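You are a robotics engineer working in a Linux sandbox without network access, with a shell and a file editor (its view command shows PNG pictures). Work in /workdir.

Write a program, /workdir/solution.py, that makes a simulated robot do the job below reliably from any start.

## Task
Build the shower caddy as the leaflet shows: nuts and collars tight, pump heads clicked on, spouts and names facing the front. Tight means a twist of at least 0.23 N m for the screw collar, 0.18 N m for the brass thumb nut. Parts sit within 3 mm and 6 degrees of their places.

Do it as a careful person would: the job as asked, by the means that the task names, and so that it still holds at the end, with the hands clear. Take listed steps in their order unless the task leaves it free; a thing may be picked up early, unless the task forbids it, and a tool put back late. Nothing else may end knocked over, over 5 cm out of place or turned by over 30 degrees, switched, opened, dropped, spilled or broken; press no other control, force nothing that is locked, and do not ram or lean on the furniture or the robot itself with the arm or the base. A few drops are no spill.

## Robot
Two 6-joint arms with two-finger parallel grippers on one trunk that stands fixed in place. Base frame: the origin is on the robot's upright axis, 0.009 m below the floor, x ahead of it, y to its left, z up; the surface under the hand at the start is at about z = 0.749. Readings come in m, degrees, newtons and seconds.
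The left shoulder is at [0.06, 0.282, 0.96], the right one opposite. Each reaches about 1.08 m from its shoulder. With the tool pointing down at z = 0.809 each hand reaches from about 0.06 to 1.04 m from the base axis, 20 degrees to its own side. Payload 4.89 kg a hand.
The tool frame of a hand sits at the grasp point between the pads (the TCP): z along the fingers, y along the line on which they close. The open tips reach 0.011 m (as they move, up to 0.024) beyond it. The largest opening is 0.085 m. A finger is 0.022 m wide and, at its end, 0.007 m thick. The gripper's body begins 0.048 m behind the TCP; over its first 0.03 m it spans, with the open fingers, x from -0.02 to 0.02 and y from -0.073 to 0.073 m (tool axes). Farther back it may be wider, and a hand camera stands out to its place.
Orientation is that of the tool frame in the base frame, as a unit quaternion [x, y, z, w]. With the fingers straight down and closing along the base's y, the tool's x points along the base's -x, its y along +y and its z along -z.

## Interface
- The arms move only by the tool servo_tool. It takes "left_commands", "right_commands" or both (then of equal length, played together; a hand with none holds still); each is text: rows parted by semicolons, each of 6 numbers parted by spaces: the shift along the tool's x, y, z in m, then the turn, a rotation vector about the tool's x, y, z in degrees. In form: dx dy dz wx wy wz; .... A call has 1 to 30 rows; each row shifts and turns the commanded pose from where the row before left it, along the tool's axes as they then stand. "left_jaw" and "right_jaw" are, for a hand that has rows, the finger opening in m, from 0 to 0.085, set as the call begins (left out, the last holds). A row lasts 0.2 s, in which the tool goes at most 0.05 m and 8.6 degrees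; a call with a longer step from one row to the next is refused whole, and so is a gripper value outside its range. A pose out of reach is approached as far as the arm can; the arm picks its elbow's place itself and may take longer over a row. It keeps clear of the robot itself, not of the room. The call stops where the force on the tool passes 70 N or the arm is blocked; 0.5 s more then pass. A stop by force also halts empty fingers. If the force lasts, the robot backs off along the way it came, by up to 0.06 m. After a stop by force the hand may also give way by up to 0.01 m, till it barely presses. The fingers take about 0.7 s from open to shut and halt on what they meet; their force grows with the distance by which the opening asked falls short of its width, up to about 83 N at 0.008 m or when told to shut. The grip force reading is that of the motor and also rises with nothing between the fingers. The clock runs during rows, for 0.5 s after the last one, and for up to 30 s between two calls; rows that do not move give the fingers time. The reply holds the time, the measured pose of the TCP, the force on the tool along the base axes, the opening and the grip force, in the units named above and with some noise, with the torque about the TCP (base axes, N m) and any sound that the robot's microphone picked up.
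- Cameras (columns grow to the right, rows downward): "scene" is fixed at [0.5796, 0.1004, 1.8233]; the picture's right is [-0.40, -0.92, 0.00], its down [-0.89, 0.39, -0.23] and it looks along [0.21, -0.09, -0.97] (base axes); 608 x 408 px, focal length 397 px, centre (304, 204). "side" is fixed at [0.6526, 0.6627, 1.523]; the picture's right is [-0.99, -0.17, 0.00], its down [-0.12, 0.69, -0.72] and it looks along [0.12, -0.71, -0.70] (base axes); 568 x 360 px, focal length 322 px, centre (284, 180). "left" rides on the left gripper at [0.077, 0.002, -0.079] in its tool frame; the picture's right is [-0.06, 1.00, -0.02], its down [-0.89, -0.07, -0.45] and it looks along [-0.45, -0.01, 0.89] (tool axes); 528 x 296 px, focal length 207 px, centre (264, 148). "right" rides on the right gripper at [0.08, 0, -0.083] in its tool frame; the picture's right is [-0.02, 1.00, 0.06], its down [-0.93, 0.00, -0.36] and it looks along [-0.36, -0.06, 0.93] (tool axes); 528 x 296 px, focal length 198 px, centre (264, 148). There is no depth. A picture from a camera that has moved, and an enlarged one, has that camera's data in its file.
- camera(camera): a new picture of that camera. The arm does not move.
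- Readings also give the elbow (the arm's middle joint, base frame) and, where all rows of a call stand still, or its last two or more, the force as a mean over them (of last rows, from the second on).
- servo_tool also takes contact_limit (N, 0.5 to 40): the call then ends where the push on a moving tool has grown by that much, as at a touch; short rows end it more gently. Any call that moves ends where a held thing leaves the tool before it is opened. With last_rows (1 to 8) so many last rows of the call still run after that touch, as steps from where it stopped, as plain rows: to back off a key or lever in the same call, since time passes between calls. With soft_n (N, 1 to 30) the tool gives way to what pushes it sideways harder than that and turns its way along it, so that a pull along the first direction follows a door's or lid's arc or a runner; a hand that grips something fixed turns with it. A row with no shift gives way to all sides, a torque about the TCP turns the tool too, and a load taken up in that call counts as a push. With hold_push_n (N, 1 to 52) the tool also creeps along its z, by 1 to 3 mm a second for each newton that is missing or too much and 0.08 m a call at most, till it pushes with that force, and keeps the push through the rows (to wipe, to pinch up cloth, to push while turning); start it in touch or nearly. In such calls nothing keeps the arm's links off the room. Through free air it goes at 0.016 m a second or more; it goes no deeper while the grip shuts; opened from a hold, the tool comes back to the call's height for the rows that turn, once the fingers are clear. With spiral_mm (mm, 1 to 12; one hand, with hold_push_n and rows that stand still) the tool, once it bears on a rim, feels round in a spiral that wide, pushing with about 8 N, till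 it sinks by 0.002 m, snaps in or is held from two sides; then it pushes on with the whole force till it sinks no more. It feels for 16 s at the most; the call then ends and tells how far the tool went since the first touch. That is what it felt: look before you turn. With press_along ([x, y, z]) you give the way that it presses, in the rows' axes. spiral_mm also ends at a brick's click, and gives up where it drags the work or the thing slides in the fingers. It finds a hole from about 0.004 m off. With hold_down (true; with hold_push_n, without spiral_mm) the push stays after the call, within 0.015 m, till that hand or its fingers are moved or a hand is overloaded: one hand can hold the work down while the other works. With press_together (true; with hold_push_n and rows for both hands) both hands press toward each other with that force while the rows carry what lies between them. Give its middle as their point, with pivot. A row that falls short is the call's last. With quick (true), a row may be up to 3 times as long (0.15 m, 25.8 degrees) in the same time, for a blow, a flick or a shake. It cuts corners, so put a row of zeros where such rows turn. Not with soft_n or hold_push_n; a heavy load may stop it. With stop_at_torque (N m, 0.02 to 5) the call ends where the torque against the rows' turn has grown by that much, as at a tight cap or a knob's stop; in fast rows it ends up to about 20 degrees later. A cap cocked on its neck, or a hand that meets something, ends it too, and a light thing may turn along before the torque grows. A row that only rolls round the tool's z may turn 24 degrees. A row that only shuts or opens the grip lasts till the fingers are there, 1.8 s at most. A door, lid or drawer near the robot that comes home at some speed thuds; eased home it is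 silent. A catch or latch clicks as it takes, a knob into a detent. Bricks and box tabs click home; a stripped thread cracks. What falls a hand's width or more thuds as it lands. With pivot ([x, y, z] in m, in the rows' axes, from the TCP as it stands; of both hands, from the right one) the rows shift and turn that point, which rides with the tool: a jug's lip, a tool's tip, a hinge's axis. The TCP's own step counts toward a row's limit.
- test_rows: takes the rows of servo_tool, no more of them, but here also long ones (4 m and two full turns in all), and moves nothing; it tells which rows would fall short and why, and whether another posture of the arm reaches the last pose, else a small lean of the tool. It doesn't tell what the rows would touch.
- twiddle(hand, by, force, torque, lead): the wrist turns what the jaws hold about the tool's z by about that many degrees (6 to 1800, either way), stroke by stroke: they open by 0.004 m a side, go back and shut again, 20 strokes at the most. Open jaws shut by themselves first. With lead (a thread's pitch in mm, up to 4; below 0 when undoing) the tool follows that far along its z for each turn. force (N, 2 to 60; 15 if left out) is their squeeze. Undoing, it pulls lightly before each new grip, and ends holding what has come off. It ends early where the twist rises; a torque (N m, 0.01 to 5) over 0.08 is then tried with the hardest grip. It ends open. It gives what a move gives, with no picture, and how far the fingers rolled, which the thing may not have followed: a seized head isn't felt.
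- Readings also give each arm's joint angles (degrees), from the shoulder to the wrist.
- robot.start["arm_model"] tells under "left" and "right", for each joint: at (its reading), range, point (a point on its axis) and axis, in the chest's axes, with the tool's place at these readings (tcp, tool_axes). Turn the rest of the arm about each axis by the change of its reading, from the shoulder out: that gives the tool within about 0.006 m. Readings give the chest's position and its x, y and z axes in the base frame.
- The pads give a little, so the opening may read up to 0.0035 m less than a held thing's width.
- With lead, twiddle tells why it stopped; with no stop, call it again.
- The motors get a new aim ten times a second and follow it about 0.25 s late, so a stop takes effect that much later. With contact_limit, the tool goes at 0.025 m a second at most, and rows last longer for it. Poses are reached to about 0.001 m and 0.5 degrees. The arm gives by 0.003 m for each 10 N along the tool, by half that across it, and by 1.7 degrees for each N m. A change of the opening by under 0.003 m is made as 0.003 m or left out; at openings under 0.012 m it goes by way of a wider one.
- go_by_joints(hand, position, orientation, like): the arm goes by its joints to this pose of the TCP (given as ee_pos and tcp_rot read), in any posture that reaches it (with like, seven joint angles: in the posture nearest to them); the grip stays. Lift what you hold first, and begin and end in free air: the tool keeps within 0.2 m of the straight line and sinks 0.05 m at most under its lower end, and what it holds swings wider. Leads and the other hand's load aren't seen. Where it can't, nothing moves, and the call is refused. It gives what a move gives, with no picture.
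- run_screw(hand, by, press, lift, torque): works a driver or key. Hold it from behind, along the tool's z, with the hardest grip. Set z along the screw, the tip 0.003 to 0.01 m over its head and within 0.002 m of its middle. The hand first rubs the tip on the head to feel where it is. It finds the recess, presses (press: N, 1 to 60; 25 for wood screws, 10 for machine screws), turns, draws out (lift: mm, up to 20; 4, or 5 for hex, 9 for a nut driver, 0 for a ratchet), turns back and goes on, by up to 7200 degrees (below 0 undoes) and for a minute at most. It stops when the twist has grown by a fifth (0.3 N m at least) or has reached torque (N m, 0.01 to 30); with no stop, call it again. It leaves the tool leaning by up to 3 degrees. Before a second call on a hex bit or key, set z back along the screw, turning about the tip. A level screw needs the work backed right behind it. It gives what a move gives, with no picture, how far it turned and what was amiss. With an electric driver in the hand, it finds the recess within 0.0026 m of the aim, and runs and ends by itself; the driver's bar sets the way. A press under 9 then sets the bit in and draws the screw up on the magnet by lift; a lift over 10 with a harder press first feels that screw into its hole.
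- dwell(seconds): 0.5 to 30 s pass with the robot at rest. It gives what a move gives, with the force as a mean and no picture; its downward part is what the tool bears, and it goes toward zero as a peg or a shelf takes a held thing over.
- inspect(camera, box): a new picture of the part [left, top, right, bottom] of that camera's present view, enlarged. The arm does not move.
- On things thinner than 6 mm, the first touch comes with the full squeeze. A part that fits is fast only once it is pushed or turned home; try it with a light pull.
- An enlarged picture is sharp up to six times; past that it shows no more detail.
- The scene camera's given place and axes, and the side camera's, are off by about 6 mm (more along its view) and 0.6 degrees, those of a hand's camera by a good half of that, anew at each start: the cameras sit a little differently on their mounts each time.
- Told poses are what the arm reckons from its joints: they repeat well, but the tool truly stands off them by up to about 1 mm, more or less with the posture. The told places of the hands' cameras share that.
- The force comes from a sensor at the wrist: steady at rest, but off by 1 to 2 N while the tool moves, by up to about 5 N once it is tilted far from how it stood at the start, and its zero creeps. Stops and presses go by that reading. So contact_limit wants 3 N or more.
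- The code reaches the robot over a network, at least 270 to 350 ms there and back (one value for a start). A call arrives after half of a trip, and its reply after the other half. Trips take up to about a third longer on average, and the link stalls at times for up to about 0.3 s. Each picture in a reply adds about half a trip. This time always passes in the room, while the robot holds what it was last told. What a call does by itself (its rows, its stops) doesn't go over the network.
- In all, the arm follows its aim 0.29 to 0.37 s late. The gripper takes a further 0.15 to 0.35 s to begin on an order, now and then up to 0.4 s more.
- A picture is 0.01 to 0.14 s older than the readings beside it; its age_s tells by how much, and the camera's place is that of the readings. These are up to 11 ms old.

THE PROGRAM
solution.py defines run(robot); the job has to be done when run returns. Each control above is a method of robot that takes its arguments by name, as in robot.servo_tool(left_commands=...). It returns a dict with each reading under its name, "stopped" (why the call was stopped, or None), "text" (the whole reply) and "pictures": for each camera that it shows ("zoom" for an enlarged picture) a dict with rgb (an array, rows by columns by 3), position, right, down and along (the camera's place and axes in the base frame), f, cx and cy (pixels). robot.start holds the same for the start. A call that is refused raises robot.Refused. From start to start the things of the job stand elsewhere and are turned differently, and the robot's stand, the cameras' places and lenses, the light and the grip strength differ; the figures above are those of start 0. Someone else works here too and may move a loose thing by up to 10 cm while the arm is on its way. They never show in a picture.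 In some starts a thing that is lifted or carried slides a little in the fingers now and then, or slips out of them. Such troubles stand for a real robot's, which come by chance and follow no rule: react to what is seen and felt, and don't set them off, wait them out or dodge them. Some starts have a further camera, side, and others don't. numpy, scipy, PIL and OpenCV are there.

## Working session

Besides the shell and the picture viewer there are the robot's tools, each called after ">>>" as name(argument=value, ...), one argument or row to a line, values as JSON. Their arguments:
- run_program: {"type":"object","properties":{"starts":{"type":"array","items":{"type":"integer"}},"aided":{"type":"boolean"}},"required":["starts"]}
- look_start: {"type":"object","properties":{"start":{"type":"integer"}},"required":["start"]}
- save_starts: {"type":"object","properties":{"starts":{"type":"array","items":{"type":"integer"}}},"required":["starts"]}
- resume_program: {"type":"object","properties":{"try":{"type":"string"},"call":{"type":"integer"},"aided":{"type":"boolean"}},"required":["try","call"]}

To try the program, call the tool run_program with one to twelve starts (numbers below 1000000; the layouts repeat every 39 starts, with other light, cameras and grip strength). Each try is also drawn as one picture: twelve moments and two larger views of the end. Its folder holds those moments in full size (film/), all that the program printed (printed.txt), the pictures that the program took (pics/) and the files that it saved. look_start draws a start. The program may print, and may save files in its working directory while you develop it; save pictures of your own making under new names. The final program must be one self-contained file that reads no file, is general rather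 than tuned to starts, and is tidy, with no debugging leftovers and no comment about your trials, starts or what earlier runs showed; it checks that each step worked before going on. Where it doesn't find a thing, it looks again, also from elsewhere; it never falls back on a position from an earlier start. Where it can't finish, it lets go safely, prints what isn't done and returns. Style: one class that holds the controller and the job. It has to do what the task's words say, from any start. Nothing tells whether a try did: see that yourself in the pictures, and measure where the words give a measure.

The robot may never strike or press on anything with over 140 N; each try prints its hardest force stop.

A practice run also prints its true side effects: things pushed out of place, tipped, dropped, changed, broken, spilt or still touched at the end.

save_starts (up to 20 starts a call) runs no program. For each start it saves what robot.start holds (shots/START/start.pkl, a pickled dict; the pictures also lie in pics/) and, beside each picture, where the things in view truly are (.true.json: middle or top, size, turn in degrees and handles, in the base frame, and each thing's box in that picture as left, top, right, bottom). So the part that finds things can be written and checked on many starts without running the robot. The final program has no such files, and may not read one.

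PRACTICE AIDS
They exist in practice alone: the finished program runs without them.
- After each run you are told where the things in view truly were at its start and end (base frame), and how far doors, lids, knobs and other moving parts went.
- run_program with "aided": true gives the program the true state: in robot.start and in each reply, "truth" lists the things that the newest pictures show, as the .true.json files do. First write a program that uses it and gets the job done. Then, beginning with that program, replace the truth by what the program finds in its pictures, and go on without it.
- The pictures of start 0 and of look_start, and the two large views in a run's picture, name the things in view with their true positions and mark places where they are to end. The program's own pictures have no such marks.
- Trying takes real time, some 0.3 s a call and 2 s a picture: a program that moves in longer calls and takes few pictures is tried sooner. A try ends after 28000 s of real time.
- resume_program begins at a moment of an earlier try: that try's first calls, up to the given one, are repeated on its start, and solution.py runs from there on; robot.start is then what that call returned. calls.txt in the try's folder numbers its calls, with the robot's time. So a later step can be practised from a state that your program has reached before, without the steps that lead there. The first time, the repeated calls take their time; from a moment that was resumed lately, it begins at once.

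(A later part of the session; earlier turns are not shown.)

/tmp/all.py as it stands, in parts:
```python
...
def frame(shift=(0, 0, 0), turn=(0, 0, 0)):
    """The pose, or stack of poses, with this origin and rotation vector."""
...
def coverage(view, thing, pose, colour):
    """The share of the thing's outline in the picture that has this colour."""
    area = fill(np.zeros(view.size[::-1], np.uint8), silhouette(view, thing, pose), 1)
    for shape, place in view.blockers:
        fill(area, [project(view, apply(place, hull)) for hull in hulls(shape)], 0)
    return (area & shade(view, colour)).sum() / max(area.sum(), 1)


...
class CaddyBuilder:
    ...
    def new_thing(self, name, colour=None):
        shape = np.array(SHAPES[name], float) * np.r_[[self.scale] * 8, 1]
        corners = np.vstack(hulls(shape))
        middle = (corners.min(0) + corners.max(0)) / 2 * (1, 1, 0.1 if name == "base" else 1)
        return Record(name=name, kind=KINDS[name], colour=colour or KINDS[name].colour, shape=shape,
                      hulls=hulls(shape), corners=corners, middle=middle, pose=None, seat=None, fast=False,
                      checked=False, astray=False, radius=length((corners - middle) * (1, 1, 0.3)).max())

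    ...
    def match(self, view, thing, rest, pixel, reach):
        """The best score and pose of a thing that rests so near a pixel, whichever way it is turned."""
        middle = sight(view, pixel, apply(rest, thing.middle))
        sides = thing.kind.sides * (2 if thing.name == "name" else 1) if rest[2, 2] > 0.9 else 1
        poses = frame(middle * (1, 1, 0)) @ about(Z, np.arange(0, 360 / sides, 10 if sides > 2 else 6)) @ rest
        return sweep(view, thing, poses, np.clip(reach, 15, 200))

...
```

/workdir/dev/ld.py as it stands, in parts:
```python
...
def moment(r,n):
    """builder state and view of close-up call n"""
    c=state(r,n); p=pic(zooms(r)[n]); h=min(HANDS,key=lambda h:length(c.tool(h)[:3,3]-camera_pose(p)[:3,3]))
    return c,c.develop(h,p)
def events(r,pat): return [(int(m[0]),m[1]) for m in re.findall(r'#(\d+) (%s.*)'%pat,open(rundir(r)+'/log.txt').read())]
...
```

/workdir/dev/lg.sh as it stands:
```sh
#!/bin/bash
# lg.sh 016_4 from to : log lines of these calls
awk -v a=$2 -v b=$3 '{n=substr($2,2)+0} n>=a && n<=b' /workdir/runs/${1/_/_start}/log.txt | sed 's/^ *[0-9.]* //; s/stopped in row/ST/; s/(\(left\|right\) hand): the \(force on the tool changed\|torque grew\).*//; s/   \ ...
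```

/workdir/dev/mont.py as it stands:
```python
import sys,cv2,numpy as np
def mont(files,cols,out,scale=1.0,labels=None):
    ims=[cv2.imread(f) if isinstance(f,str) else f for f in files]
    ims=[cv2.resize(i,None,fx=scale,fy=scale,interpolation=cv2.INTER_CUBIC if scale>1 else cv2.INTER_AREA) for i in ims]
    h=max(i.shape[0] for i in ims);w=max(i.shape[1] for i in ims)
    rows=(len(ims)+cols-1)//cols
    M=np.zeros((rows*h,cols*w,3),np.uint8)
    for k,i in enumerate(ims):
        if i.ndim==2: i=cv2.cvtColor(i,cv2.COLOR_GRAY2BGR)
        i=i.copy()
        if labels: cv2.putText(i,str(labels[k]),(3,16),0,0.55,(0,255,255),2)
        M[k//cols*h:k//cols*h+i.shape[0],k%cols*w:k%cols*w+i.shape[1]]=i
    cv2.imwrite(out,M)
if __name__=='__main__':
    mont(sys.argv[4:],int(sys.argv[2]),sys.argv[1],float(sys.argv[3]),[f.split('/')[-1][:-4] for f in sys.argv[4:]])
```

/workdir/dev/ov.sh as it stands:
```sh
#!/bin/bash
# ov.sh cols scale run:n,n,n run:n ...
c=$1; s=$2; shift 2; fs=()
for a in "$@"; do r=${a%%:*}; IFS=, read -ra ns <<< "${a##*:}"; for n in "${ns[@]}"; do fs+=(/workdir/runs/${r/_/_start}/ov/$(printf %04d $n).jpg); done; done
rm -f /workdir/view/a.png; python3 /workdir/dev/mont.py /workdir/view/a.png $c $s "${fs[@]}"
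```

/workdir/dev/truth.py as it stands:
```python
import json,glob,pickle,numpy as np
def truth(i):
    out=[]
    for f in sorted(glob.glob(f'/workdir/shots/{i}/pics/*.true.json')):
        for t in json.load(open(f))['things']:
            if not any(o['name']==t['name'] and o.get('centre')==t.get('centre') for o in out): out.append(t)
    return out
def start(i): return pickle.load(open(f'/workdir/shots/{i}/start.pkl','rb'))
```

```bash
cd /workdir/dev && ./lg.sh 021_33 358 363;  ./lg.sh 021_33 364 420 | grep "EXAM\|FOLLOW"; echo; ./lg.sh 021_25 92 160 | grep -v "^#[0-9]* [lr] " | grep tray; echo; grep -n "STEP name" ../runs/021_start23/log.txt | cut -c1-60; ./lg.sh 021_23 618 668 130; ./ov.sh 3 0.7 021_25:85,87 021_33:359
```

```text
#358 l 4 [858.7 292.8 798. ] F [0.5 -0.4 -0.2] T 0.01 0.06 -0.03 gap 43.5 0 e61 s-41
#359 fit collar dark 0.84 [859.2 293.2 733.1] h0.0 t0.0 moved [0.5 0.1 0.1] [-0. 0. 0.2] [359, 357]
#360 l 4 [858.8 293.2 778.6] F [0.5 0.2 0.1] T -0.06 0.04 0.0 gap 43.5 0 e62 s-40
#361 l 6 conta=6 [860.6 293. 758.8] F [0.4 0. 0.2] T -0.03 0.05 -0.01 gap 43.5 0 e62 s-41
#361 feel False [1.4 -0.2 0.4]
#362 l 1 left_=0.0224 [860.6 293. 758.8] F [0.2 0.1 0.4] T -0.05 0.01 -0.02 gap 22.4 0 e62 s-41
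#362 !!! take RuntimeError('the collar is not between the fingers')
#363 l 1 left_=0.0314 [860.6 293. 758.9] F [0. -0.2 0.3] T 0.0 0.0 -0.01 gap 31.6 0 e62 s-41
#396 FOLLOW [0.3 -1. 0. ] [-0. -0. 0.]
#400 EXAM collar 0.76 [826.2 247.7 733.1] h-0.1 t1.0 -> [826.2 248.2 733.2] h-0.2 t0.2 True

#128 EXAM tray 0.87 [722. 19.3 740.1] h77.7 t5.1 -> [722.5 19.5 740.4] h77.6 t5.8 True
#133 BASE [956.9 161. 731.2] h-92.2 t0.1 -> ('[700. 100. 731.2] h-85.2 t0.0', ['tray'], [('left', np.int64(-20)), ('right', np.int64(-45))], np.float64(59.86657154420118)
#133 HOVER tray light [722.5 19.5 740.4] h77.6 t5.8 right tilt 0 closing 90 90 at [0. 0. 14.9] cost 4
#137 fit tray light 0.91 [722.4 18.6 740.8] h77.7 t5.0 moved [-0.3 -0.9 0.4] [0.4 -0.8 0.1] [137, 135]
#142 grip tray 0.85 foot [0.3 -0.1 0.1] [0. 0.4 -0.1]
#159 == STEP tray None [0. -25.1 6. ] real 406 cpu 128
#159 HOVER tray light [816. -408. 731.2] h0.0 t0.0 right tilt 0 closing 90 270 at [0. 0. 14.9] cost 1

624:1400.0 #606 == STEP name green [-70.  -58.1   6. ] real 
825:1625.9 #763 == STEP name green [-70.  -58.1   6. ] real 
861:1674.1 #790 == STEP name orange [  0.  -58.1   6. ] real
889:1712.1 #813 == STEP name pink [ 70.  -58.1   6. ] real 2
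#618 r 10 [857.5 -106.2 805.4] F [0.3 -0.8 1.7] T 0.1 0.09 0.04 gap 55.1 51 e64 s13
#620 r 4 [857.9 -47. 805.7] F [0.3 -0.8 1.1] T 0.09 0.06 0.04 gap 55.1 50 e56 s17
#621 grip name 0.76 foot [3.3 0.6 -0.4] [0. 8.1 -0.2]
#621 fit base light 0.81 [923.4 -120.2 741.8] h-89.8 t0.0 moved [0.3 1.3 0.3] [-0. 0. 0.4] [621, 619]
#622 r 2 [856. -46.5 799.6] F [1.1 0.1 1.4] T 0.0 0.18 0.02 gap 55.1 50 e65 s17
#623 r 7 conta=4 [856.1 -46.7 796.1] F [1.1 -0.5 2.8] T 0.07 0.2 0.05 gap 55.1 51 e65 s17 ST 5 
#623 feel True [0.4 0.1 9.2]
#624 r 5 conta=8 [856. -46.7 796.1] F [0.5 -0.8 3.2] T 0.13 0.15 0.08 gap 55.1 50 e65 s17 ST 5 
#624 feel True [-0.1 0. 9.2]
#625 r 2 [855.3 -47.4 797.8] F [0.8 -0.7 1.5] T 0.09 0.15 0.06 gap 55.1 50 e65 s16
#626 r 6 conta=4 [855.2 -46.8 795.9] F [0.8 -0.6 2.1] T 0.07 0.21 0.04 gap 55.1 50 e65 s16 ST 4 
#626 feel True [0.1 0.3 9. ]
#627 r 5 conta=8 [855.3 -46.8 795.8] F [1.2 -0.2 2.3] T 0.02 0.18 0.04 gap 55.1 51 e65 s16 ST 4 
#627 feel True [0.1 0. 8.9]
#628 r 2 [855.4 -48.3 798. ] F [0.9 0. 1.7] T 0.0 0.18 0.02 gap 55.1 50 e65 s17
#629 r 6 conta=4 [855.3 -48.2 796.3] F [1.3 -0.2 2.9] T -0.01 0.18 0.03 gap 55.1 50 e65 s17 ST 4 
#629 feel True [-0.4 -0.4 9.4]
#630 r 5 conta=8 [855.2 -47.9 796.1] F [1.1 0. 3.1] T 0.0 0.22 0.03 gap 55.1 51 e65 s17 ST 5 
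#630 feel True [-0.1 0.3 9.2]
#631 r 2 [856.6 -47.8 797.8] F [0.1 -0.3 1.8] T 0.03 0.1 0.04 gap 55.1 51 e65 s16
#632 r 6 conta=4 [856.6 -47.7 796.2] F [0.8 -0.7 2.7] T 0.11 0.15 0.07 gap 55.1 50 e65 s16 ST 4 
#632 feel True [-0.1 -0.2 9.3]
#633 r 5 conta=8 [856.5 -47.7 796.1] F [1. -0.5 2.9] T 0.09 0.16 0.04 gap 55.1 50 e65 s16 ST 5 
#633 feel True [-0.1 0. 9.2]
#634 r 2 [856.6 -45.3 797.8] F [0.5 -0.9 2.3] T 0.11 0.17 0.07 gap 55.1 51 e65 s17
#635 r 6 conta=4 [855.9 -45.2 796. ] F [1.1 -0.5 2.6] T 0.08 0.23 0.04 gap 55.1 51 e65 s17 ST 4 
#635 feel True [0.2 0.3 9.1]
#636 r 5 conta=8 [855.9 -45.1 795.9] F [0.9 0.1 3.2] T 0.01 0.22 0.04 gap 55.1 50 e65 s17 ST 5 
#636 feel True [0. 0.1 9. ]
#637 r 2 [857.1 -47.1 797.6] F [1.1 0. 1.4] T 0.0 0.19 0.01 gap 55.1 50 e64 s17
#638 r 6 conta=4 [856.8 -46.9 796.4] F [0.7 -0.4 2.3] T 0.07 0.15 0.03 gap 55.1 50 e64 s17 ST 3 
#638 feel True [-0.2 -0.4 9.5]
#639 r 5 conta=8 [856.7 -46.9 796.4] F [0.7 -0.6 3.2] T 0.07 0.18 0.03 gap 55.1 50 e64 s17 ST 5 
#639 feel True [-0.1 0. 9.5]
#640 r 2 [855.8 -45.2 797.8] F [0.2 -0.1 1.9] T 0.01 0.11 0.01 gap 55.1 50 e64 s17
#641 r 6 conta=4 [855.2 -45.3 796. ] F [0.9 -0.5 2.6] T 0.05 0.2 0.03 gap 55.1 50 e65 s18 ST 4 
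#641 feel True [0.1 0.5 9.1]
#642 r 5 conta=8 [855.1 -45.2 796. ] F [0.6 -0.1 3.3] T 0.0 0.15 0.01 gap 55.1 50 e65 s18 ST 5 
#642 feel True [-0.1 0.1 9.1]
#643 r 2 [854.9 -47.4 798. ] F [0.5 -0.5 2. ] T 0.06 0.16 0.03 gap 55.1 51 e65 s17
#644 r 6 conta=4 [854.9 -47.4 796.1] F [0.6 0. 2.8] T -0.01 0.16 0.02 gap 55.1 50 e65 s17 ST 4 
#644 feel True [0.5 -0.3 9.2]
#645 r 5 conta=8 [854.7 -47.5 795.9] F [1. -0.4 2.4] T 0.05 0.2 0.02 gap 55.1 50 e65 s17 ST 5 
#645 feel True [-0.2 -0.1 9. ]
#646 r 2 [856.8 -46.4 797.5] F [0.1 -0.1 1.4] T 0.01 0.07 0.03 gap 55.1 51 e64 s16
#647 r 6 conta=4 [856.6 -46.3 796.1] F [1.1 -0.2 2.8] T 0.07 0.2 0.03 gap 55.1 50 e64 s16 ST 4 
#647 feel True [0.2 0. 9.2]
#648 r 5 conta=8 [856.5 -46.3 796.1] F [0.5 0. 3.6] T -0.04 0.23 0.01 gap 55.1 50 e65 s16 ST 5 
#648 feel True [-0.1 0. 9.2]
#649 r 2 [854.7 -45.9 798.1] F [0.5 -0.4 2.2] T 0.06 0.16 0.03 gap 55.1 50 e65 s17
#650 r 6 conta=4 [853.7 -46. 795.1] F [-0.1 -0.1 1.8] T 0.01 0.19 0.0 gap 55.1 50 e65 s17 ST 5 
#650 feel True [-0.7 0.2 8.2]
#651 r 5 conta=8 [853.9 -46. 795.3] F [-0.2 0.4 2.4] T -0.04 0.19 -0.02 gap 55.1 50 e65 s17 ST 4 
#651 feel True [0.2 0. 8.4]
#652 r 2 [855.3 -46.9 797.3] F [0.2 -0.4 2.2] T 0.07 0.13 0.03 gap 55.1 51 e65 s18
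#652 SEEK False [-0.2 -0.5 9.4] [-0.4 -0.3 -1.3]
#653 r 7 [856.3 -106.4 806.3] F [0.8 0.1 1.9] T -0.02 0.2 0.02 gap 55.1 51 e71 s13
#655 r 4 [855.2 -46.8 806.6] F [0.9 -0.5 1.6] T 0.06 0.18 0.05 gap 55.1 50 e65 s17
#656 grip name 0.72 foot [0.9 0.1 -0.6] [-0. 1.5 -0.1]
#656 fit base light 0.81 [923.9 -120.4 741.6] h-89.8 t0.0 moved [0.5 -0.2 -0.2] [-0. -0. -0.] [656, 654]
#657 r 1 [855.9 -47.3 798.4] F [1.4 -0.5 1.6] T 0.07 0.26 0.07 gap 55.1 50 e66 s17
#658 r 7 conta=4 [856. -47.3 795.7] F [0.7 -0.5 3.1] T 0.07 0.18 0.05 gap 55.1 50 e66 s17 ST 4 
#658 feel True [-0.2 -0.3 9.4]
#659 r 5 conta=8 [856. -47.2 795.8] F [0.5 -0.1 2.6] T 0.01 0.14 0.01 gap 55.1 50 e66 s17 ST 4 
#659 feel True [0. 0.1 9.5]
#660 r 2 [856.4 -46.1 798.2] F [1.2 -0.6 1.8] T 0.08 0.25 0.05 gap 55.1 50 e66 s17
#661 r 6 conta=4 [856.2 -46.2 796. ] F [0.6 -0.5 2.1] T 0.06 0.17 0.05 gap 55.1 50 e66 s17 ST 3 
#661 feel True [-0.3 0.2 9.7]
#662 r 5 conta=8 [856.2 -46.2 796. ] F [1.3 -0.3 2.7] T 0.12 0.2 0.06 gap 55.1 50 e66 s17 ST 4 
#662 feel True [0. 0. 9.7]
#663 r 2 [857.8 -47.4 797.4] F [0.5 0.1 2. ] T -0.01 0.16 0.02 gap 55.1 51 e65 s16
#664 r 6 conta=4 [857.8 -47.2 796.3] F [0.4 -0.4 3.4] T 0.01 0.25 0.05 gap 55.1 50 e65 s16 ST 4 
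#664 feel True [0.6 0.2 10. ]
#665 r 5 conta=8 [857.7 -47.2 796.3] F [1.5 -0.5 3. ] T -0.01 0.2 0.06 gap 55.1 50 e65 s16 ST 4 
#665 feel True [-0.1 0. 10. ]
#666 r 2 [855.5 -47. 798.2] F [1.7 -0.4 1.5] T 0.06 0.28 0.04 gap 55.1 50 e66 s17
#667 r 6 conta=4 [855.1 -46.8 796. ] F [1.5 -0.2 2.1] T 0.02 0.21 0.02 gap 55.1 51 e66 s17 ST 4 
#667 feel True [-0.2 -0.1 9.7]
#668 r 5 conta=8 [854.8 -46.9 795.8] F [1. -0.2 2. ] T 0.03 0.16 0.02 gap 55.1 51 e66 s17 ST 4 
#668 feel True [-0.3 -0.1 9.5]
```

View /workdir/view/a.png

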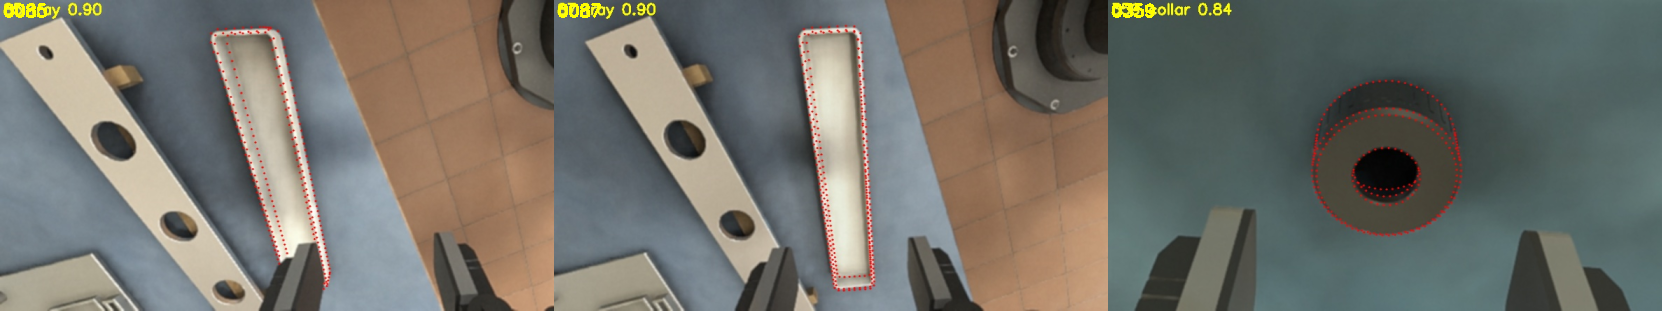

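```bash
cd /workdir/dev && for r in 021_23 021_21 021_33; do echo $r; ./lg.sh $r 560 900 150| awk '/STEP name/{p=1} p' | grep "grip name\|SEEK\|fit name\|STOP\|fit base" | sed 's/ \[[0-9]*, [0-9]*\]$//; s/ light//'; done; ./ov.sh 3 0.75 021_23:621,656,613 
```

```text
021_23
#610 fit name green 0.73 [788.7 -289.9 748. ] h90.6 t0.0 moved [0.4 -0.4 1.1] [-0. 0. -0.6]
#614 fit name green 0.73 [788.6 -289.8 747.7] h-89.0 t0.1 moved [-0.1 0.1 -0.3] [-0. 0. 0.4]
#621 grip name 0.76 foot [3.3 0.6 -0.4] [0. 8.1 -0.2]
#621 fit base 0.81 [923.4 -120.2 741.8] h-89.8 t0.0 moved [0.3 1.3 0.3] [-0. 0. 0.4]
#652 SEEK False [-0.2 -0.5 9.4] [-0.4 -0.3 -1.3]
#656 grip name 0.72 foot [0.9 0.1 -0.6] [-0. 1.5 -0.1]
#656 fit base 0.81 [923.9 -120.4 741.6] h-89.8 t0.0 moved [0.5 -0.2 -0.2] [-0. -0. -0.]
#687 SEEK False [-1.3 0.4 9.8] [-0.2 0.4 -1.7]
#691 grip name 0.66 foot [0.2 0.1 -0.2] [-0. 0.3 -0. ]
#691 fit base 0.77 [922.4 -120.1 742. ] h-89.6 t0.0 moved [-1.5 0.3 0.4] [0. -0. 0.2]
#722 SEEK False [0.3 0.1 9.9] [-0.1 0.1 -1.8]
#724 grip name 0.72 foot [-5.4 -0.7 2.2] [0. -11.6 -0. ]
#727 SEEK True [0.9 0.2 -0.5] [-0. -0.1 0.1]
#767 fit name green 0.78 [788. -290. 747.3] h-89.0 t0.3 moved [-0.1 -0.1 -0.4] [-0. 0. -0.5]
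#774 grip name 0.79 foot [0.2 0.1 1.1] [0. 3.2 -0.1]
#774 fit base 0.78 [923.8 -120.6 741.3] h-89.6 t0.0 moved [1.9 0.3 -0.8] [-0. -0. 0.1]
#785 SEEK True [-1.1 -0.2 0.2] [0.4 0.1 0.1]
#790 fit name green 0.76 [861.3 -47. 747.5] h-89.6 t0.1 moved [-0.5 -0.2 -0.1] [-0. 0. 0.1]
#794 fit name orange 0.77 [793.1 -465.8 746.5] h91.4 t0.0 moved [0.9 -0.3 -0.4] [-0. -0. 0.2]
#798 fit name orange 0.77 [793.7 -465.7 746. ] h-88.7 t0.0 moved [0.5 0.1 -0.5] [0. 0. -0.2]
#805 grip name 0.83 foot [-0.8 0.2 0.3] [0. -0.7 0.2]
#805 fit base 0.81 [923.1 -120.6 741.7] h-89.7 t0.0 moved [-0.7 0.1 0.5] [0. 0. -0.1]
#808 SEEK True [0.7 -0. 0.5] [0. -0. -0.2]
#813 fit name orange 0.78 [860.4 -121.4 748. ] h-89.9 t0.1 moved [-1.1 -0.5 -0.1] [-0. -0. -0.2]
#817 fit name pink 0.83 [790.3 -377.9 746.7] h91.5 t0.0 moved [0.1 -0.2 -0.2] [-0. 0. 0.]
#817 STOP [790.3 -377.9 746.7] h-88.5 t0.0
#821 fit name pink 0.60 [788.9 -366.9 748.4] h92.1 t0.0 moved [-1.4 10.9 1.6] [-0. -0. 0.6]
#826 grip name 0.77 foot [-0.1 -0.5 0. ] [-0.1 0.1 -0.1]
#828 SEEK True [0.6 0.4 1.7] [0.3 -0.2 -0.1]
#834 fit name pink 0.84 [789.7 -367. 747.2] h-89.2 t0.1 moved [-0.3 10.8 0.5] [-0. 0. -0.8]
#841 grip name 0.73 foot [-1. -0. 0.3] [-0.2 -1.1 -0.6]
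#841 fit base 0.82 [923. -120.5 741.1] h-89.6 t0.0 moved [-0.1 0. -0.6] [0. 0. 0.1]
#843 SEEK True [0.3 0.5 0.6] [-0.1 0. -0.1]
#848 fit name pink 0.72 [861.3 -194.9 748.2] h-89.9 t0.0 moved [-0.5 0.3 0.7] [-0. -0. -0.3]
021_21
#601 fit name green 0.82 [858.6 -322.4 737.4] h98.7 t0.0 moved [-0. 0. -0.8] [0. 0. 0.1]
#605 fit name green 0.79 [859.2 -322.6 736.8] h-81.8 t0.0 moved [0.6 -0.2 -0.6] [0. 0. -0.5]
#612 grip name 0.68 foot [-0. 0. -0.4] [-0. 1.3 -0. ]
#612 fit base 0.78 [699.9 180.2 732.6] h-90.1 t0.0 moved [1.3 0.6 0. ] [-0. -0. 0.]
#614 SEEK True [0.2 0.8 0. ] [-0.1 -0.1 0.1]
#619 fit name green 0.63 [646.4 245.9 738.2] h-87.9 t0.0 moved [0.3 0.7 0.1] [-0. -0. 2.2]
#623 fit name orange 0.78 [835.2 -169.8 738.2] h98.3 t0.0 moved [0. -0. -0.1] [-0. 0. -0.5]
#623 STOP [720. -156. 732.9] h180.0 t0.0
#627 fit name orange 0.80 [835.2 -170. 738. ] h98.5 t0.1 moved [0. -0.2 -0.2] [-0. 0. 0.1]
#632 grip name 0.78 foot [-1. 0.1 0.1] [-0. -1.2 0.2]
#642 fit name orange 0.84 [720.7 -156.9 731.4] h179.8 t0.1 moved [0.7 -0.9 -1.5] [-0.1 0. -0.2]
#649 grip name 0.74 foot [-0.4 0.1 0. ] [0.2 0.3 0.6]
#649 fit base 0.71 [699.1 180.2 732.9] h-90.1 t0.0 moved [-0.8 0. 0.3] [0. 0. -0.]
#680 SEEK False [-0.1 -0.1 8.7] [0. -0.2 -2.4]
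#684 grip name 0.72 foot [0.5 -0. -0.2] [-0.2 1.1 -0.7]
#684 fit base 0.72 [698.9 180. 733. ] h-90.2 t0.0 moved [-0.2 -0.2 0.1] [0. -0. -0.]
#686 SEEK True [0.4 -0.1 -0.5] [-0.2 -0.2 0.2]
#691 fit name orange 0.72 [645.2 180.1 738.4] h-89.7 t0.1 moved [0.2 -0.1 -0.2] [0.1 -0. 0.5]
#696 fit name pink 0.86 [847.1 -246.3 737.1] h98.5 t0.0 moved [0.4 -0.4 -1.1] [-0.1 -0. -0.3]
#696 STOP [708. -48. 732.9] h-150.0 t0.0
#700 fit name pink 0.86 [846.9 -246. 737.1] h98.5 t0.1 moved [-0.2 0.3 -0.1] [-0. 0. 0.]
#705 grip name 0.80 foot [-1.2 0.1 0.1] [0. -0.9 -0.3]
#714 fit name pink 0.81 [710.2 -49.2 731.8] h-150.3 t0.1 moved [2.2 -1.2 -1.2] [-0.1 -0. -0.3]
#721 grip name 0.72 foot [-1.1 0.2 0.4] [-0. -0.9 -0.1]
#721 fit base 0.71 [699.2 180. 732.9] h-90.1 t0.1 moved [0.3 -0. -0. ] [0.1 -0. 0.1]
#723 SEEK True [1.3 -0. -0.4] [-0. -0.3 -0.1]
#728 fit name pink 0.57 [645.3 115.5 741.5] h-90.3 t0.1 moved [0. 0.3 3.1] [0. 0. -0.2]
021_33
#571 fit name orange 0.71 [839.6 -348.1 738.7] h98.7 t0.0 moved [-0.1 8.9 0.2] [0. -0. -0.6]
#571 STOP [732. -348. 733.] h-90.0 t0.0
#575 fit name orange 0.74 [840.1 -353. 738.6] h99.6 t0.0 moved [0.6 -4.9 -0.1] [-0. 0. 0.8]
#580 grip name 0.80 foot [-7.9 -0. 11.8] [0.4 12.1 -0.3]
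#588 fit name orange 0.81 [730.6 -343.6 735. ] h-91.0 t0.1 moved [-1.4 4.4 2. ] [-0. -0.1 -1. ]
#595 grip name 0.73 foot [0.1 -0.4 0.8] [-0. 2.4 0.4]
#595 fit base 0.76 [716.7 179.9 735.2] h-89.8 t0.0 moved [0.9 0.9 0.8] [0. -0. -0.]
#600 SEEK True [-0.6 -0.5 -0.1] [-0.1 0. -0.4]
#605 fit name orange 0.61 [663.8 179.2 742.3] h-90.3 t0.0 moved [1.9 -0.4 1.4] [-0. 0. -0.5]
#609 fit name green 0.74 [830.8 -296.3 738.9] h99.8 t0.0 moved [1.4 0.5 0.4] [-0. 0. 0.3]
#609 STOP [830.8 -296.3 738.9] h-80.2 t0.0
#613 fit name green 0.71 [830.1 -296.1 739.7] h99.6 t0.1 moved [-0.7 0.2 0.8] [-0. 0. -0.2]
#618 grip name 0.59 foot [-0.8 -0. 0.2] [0. -1. -0.3]
#620 SEEK True [0.5 -0.4 0.8] [0.1 -0.1 -0.1]
#627 fit name green 0.73 [831.6 -297.1 738.7] h-80.7 t0.1 moved [2.3 -0.5 -0.2] [-0. -0. -0.1]
#634 grip name 0.73 foot [-1.2 -0.2 0.2] [0.1 -0.6 0.1]
#634 fit base 0.75 [716.3 179.7 735.1] h-89.9 t0.1 moved [-0.3 -0.2 -0.1] [-0. 0. -0.1]
#646 SEEK True [1.4 -0.9 0.3] [0. -0.3 0.2]
#651 fit name green 0.52 [663.1 244.7 742.5] h-89.8 t0.1 moved [1.6 -0.8 1.6] [0. -0. 0.1]
#655 fit name pink 0.73 [814.4 -202.1 739.9] h99.2 t0.0 moved [0.5 0.8 1.1] [-0. 0. -0.2]
#659 fit name pink 0.81 [814.9 -202. 739.4] h-80.4 t0.0 moved [0.5 0.1 -0.5] [-0. -0. 0.3]
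#666 grip name 0.80 foot [-0.2 -0. 0. ] [0.1 1.2 0.2]
#666 fit base 0.72 [717. 180. 734.7] h-89.8 t0.1 moved [0.6 0.3 -0.4] [0. 0. 0.1]
#668 SEEK True [-0.4 0.3 0.3] [0. 0.2 -0.1]
#673 fit name pink 0.62 [664.7 113.7 741.4] h-90.1 t0.1 moved [2.2 -0.1 1. ] [-0. 0. -0.3][ WARN:0@0.008] global loadsave.cpp:275 findDecoder imread_('/workdir/runs/021_start23/ov/0613.jpg'): can't open/read file: check file path/integrity
Traceback (most recent call last):
  File "/workdir/dev/mont.py", line 15, in <module>
    mont(sys.argv[4:],int(sys.argv[2]),sys.argv[1],float(sys.argv[3]),[f.split('/')[-1][:-4] for f in sys.argv[4:]])
    ~~~~^^^^^^^^^^^^^^^^^^^^^^^^^^^^^^^^^^^^^^^^^^^^^^^^^^^^^^^^^^^^^^^^^^^^^^^^^^^^^^^^^^^^^^^^^^^^^^^^^^^^^^^^^^^^
  File "/workdir/dev/mont.py", line 4, in mont
    ims=[cv2.resize(i,None,fx=scale,fy=scale,interpolation=cv2.INTER_CUBIC if scale>1 else cv2.INTER_AREA) for i in ims]
         ~~~~~~~~~~^^^^^^^^^^^^^^^^^^^^^^^^^^^^^^^^^^^^^^^^^^^^^^^^^^^^^^^^^^^^^^^^^^^^^^^^^^^^^^^^^^^^^^^
cv2.error: OpenCV(4.12.0) /io/opencv/modules/imgproc/src/resize.cpp:4208: error: (-215:Assertion failed) !ssize.empty() in function 'resize'
```

View /workdir/view/a.png

```text
The path /workdir/view/a.png does not exist. Please provide a valid path.
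```

```bash
cd /workdir/dev && ./ov.sh 3 0.75 021_23:621,691,724 021_33:571,580,605; ./lg.sh 021_21 650 686 | grep -v feel | awk '/ 2 \[/ || /conta=4/' | cut -c1-70 | head -24
```

```text
#651 l 6 conta=4 [644.2 180.2 787.5] F [0.6 0.6 -0.8] T -0.15 -0.01 -0
#653 l 2 [642.3 180.8 789.7] F [0. 1. -0.4] T -0.14 0.03 -0.07 gap 48.
#654 l 5 conta=4 [642.5 180.2 788.6] F [0.5 0.6 0. ] T -0.08 0.06 -0.0
#656 l 2 [642.9 181. 790.4] F [-0.1 0.5 -0.1] T -0.07 0.0 -0.05 gap 48
#657 l 5 conta=4 [643.7 180.7 788. ] F [0.5 0.2 1. ] T -0.11 0.02 -0.0
#659 l 2 [642.9 180.7 789.9] F [0. 0.4 -0.5] T -0.05 0.01 -0.05 gap 48
#660 l 5 conta=4 [642.9 179.8 788.8] F [-0.3 0.5 0.7] T -0.06 0.03 -0.
#662 l 2 [643.4 181.2 790.4] F [0.1 0.2 0. ] T -0.03 0.06 -0.04 gap 48
#663 l 5 conta=4 [643.8 180.8 787.7] F [0.6 0.4 0.7] T -0.18 0.04 -0.1
#665 l 2 [643. 179.8 789.8] F [0.1 1. -0.2] T -0.13 0.04 -0.07 gap 48.
#666 l 5 conta=4 [643.1 179.9 788.7] F [0.3 0.9 0.7] T -0.1 0.07 -0.08
#668 l 2 [643.1 180.7 790.4] F [0. 0.4 -0.1] T -0.05 0.04 -0.06 gap 48
#669 l 5 conta=4 [643.2 180.6 788.9] F [0.1 0.6 0.6] T -0.1 0.04 -0.06
#671 l 2 [643.9 179.5 790.4] F [-0.5 0.8 -0.1] T -0.12 -0.03 -0.06 gap
#672 l 5 conta=4 [644.6 179.7 787.8] F [0.3 1.1 1. ] T -0.11 -0.06 -0.
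#674 l 2 [642.8 178.6 789.8] F [0. 0.9 -0.5] T -0.12 0.02 -0.08 gap 48
#675 l 5 conta=4 [642.9 178.7 788.5] F [0.1 0.6 0.6] T -0.11 0.06 -0.0
#677 l 2 [643.5 179.6 790.6] F [0. 0.7 -0.2] T -0.09 0.04 -0.07 gap 48
#678 l 5 conta=4 [644. 179.6 788.6] F [0.1 0.5 1.2] T -0.09 0.08 -0.07
#680 l 2 [643.3 180.2 790.5] F [-0.1 0.6 -0.1] T -0.06 0.03 -0.07 gap 
#686 l 7 conta=4 [643.3 180. 781.3] F [0.1 0.5 3.2] T -0.13 0.09 -0.03
```

View /workdir/view/a.png

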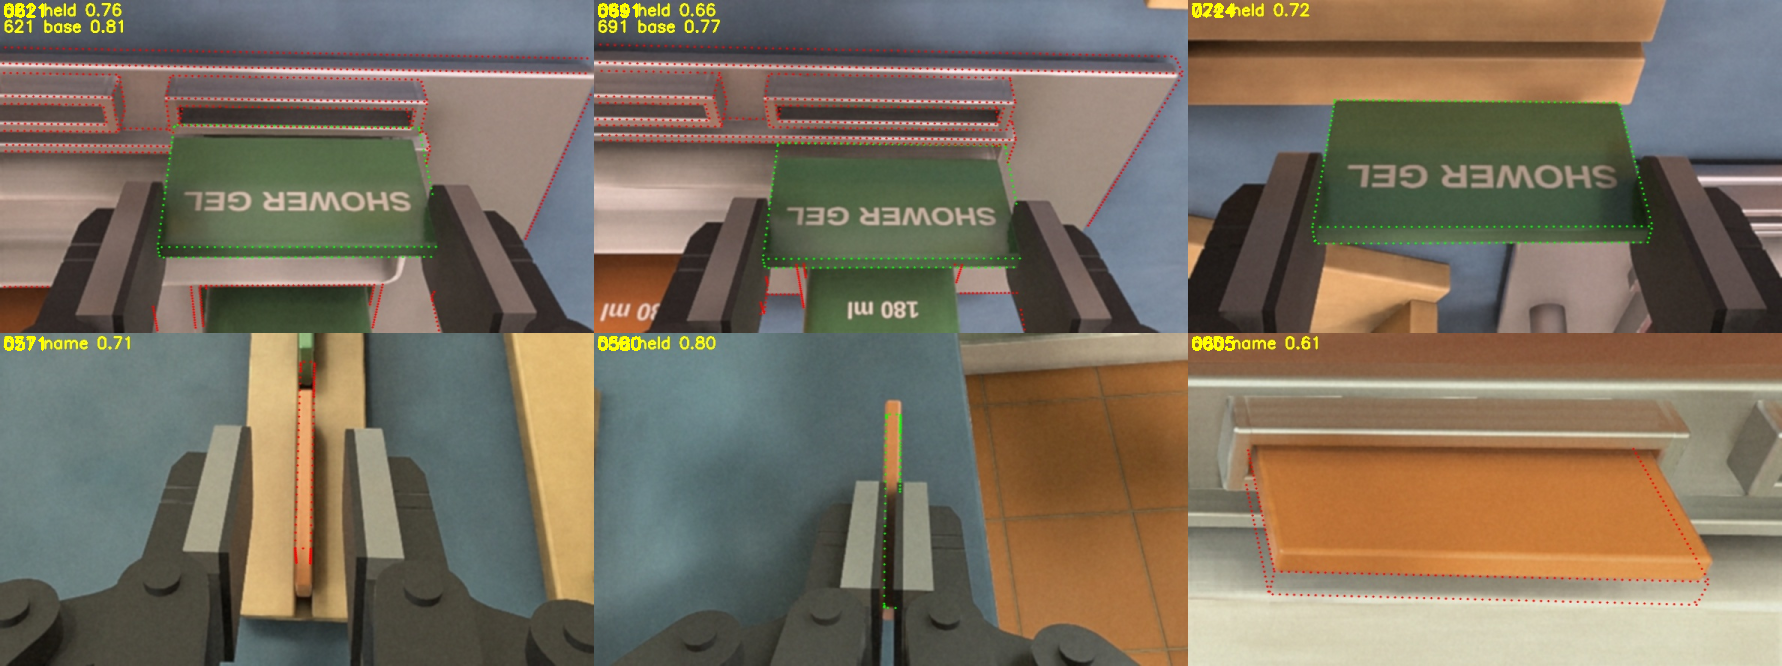

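```bash
cd /workdir/dev
cat > s7.py <<'EOF'
from ld import *
import multiprocessing as mp
def go(r):
    out={}
    for n,l in events(r,'fit '):
        m=re.match(r'fit (\w+) (\w+) (\S+) \[(.*?)\] h(\S+) .*\[(\d+), (\d+)\]',l)
        if not m or m[1] in('base','plate','tray','pump') or float(m[3])<.5: continue
        k=m[1][:3]+m[2][0]; P=np.array(m[4].split(),float)
        if len(out.get(k,[]))>=3: continue
        c,v=moment(r,int(m[6])); t=c.new_thing(m[1],m[2]); pose=frame(P,float(m[5])*Z)
        if P[2]>c.table+20: continue
        out.setdefault(k,[]).append(coverage(v,t,pose,t.colour))
    return r+' '+' '.join('%s:%s'%(k,','.join('%d'%(100*x) for x in v)) for k,v in sorted(out.items()))
if __name__=='__main__':
    for o in mp.Pool(2).imap(go,sys.argv[1:]): print(o)
EOF
python3 s7.py 019_11 019_12 019_13 019_14 021_21 021_23 021_25 021_33 018_1 018_4 018_5 018_7
```

```text
019_11 botg:98,95,51 boto:81,74,33 botp:96,89,37 cold:95,96,94 head:98,99,98 namg:78,74,75 namo:0,0,0 nutb:97,93
019_12 botg:96,95,45 boto:88,90,35 botp:82,95,42 cold:96,94,92 head:96,98,96 namg:82,83 nutb:92,92
019_13 botg:94,90,46 boto:82,76,37 botp:97,94,49 cold:95,95,95 head:96,98,99 namg:72,69,75 namo:84,63,66 namp:83,79,85 nutb:87,89
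019_14 botg:98,96,45 boto:87,82,43 botp:97,95,47 cold:97,97,98 head:96,97,99 namg:80,92,72 namo:75,70,71 namp:81,77,85 nutb:89,91
021_21 botg:96,92,44 boto:83,79,33 botp:94,96,43 cold:94,94,96 head:95,94,94 namg:74,72,80 namo:88,87,83 namp:80,81,95 nutb:81,87
021_23 botg:96,94,39 boto:90,84,37 botp:97,97,43 cold:91,95,98 head:95,97,98 namg:72,70,70 namo:72,71,70 namp:83,73,78 nutb:93,93
021_25 botg:96,92 boto:85,83 botp:95,93 cold:94,93,94 nutb:86,86
021_33 botg:93,92,47 boto:79,84,37 botp:98,98,47 cold:90,81,94 head:92,95,96 namg:80,79,71 namo:65,85,92 namp:84,80,86 nutb:88,86
018_1 boto:86,83,35 cold:93 head:96 namg:59,58,53 nutb:92
018_4 boto:80,85,33 cold:90 head:93 namg:67,81 namo:72,74 namp:50,91 nutb:94
018_5 boto:82,84,53 cold:86 head:91 namg:41,69,74 namo:70,68,70 namp:85,96 nutb:91
018_7 boto:79,80 nutb:95
```

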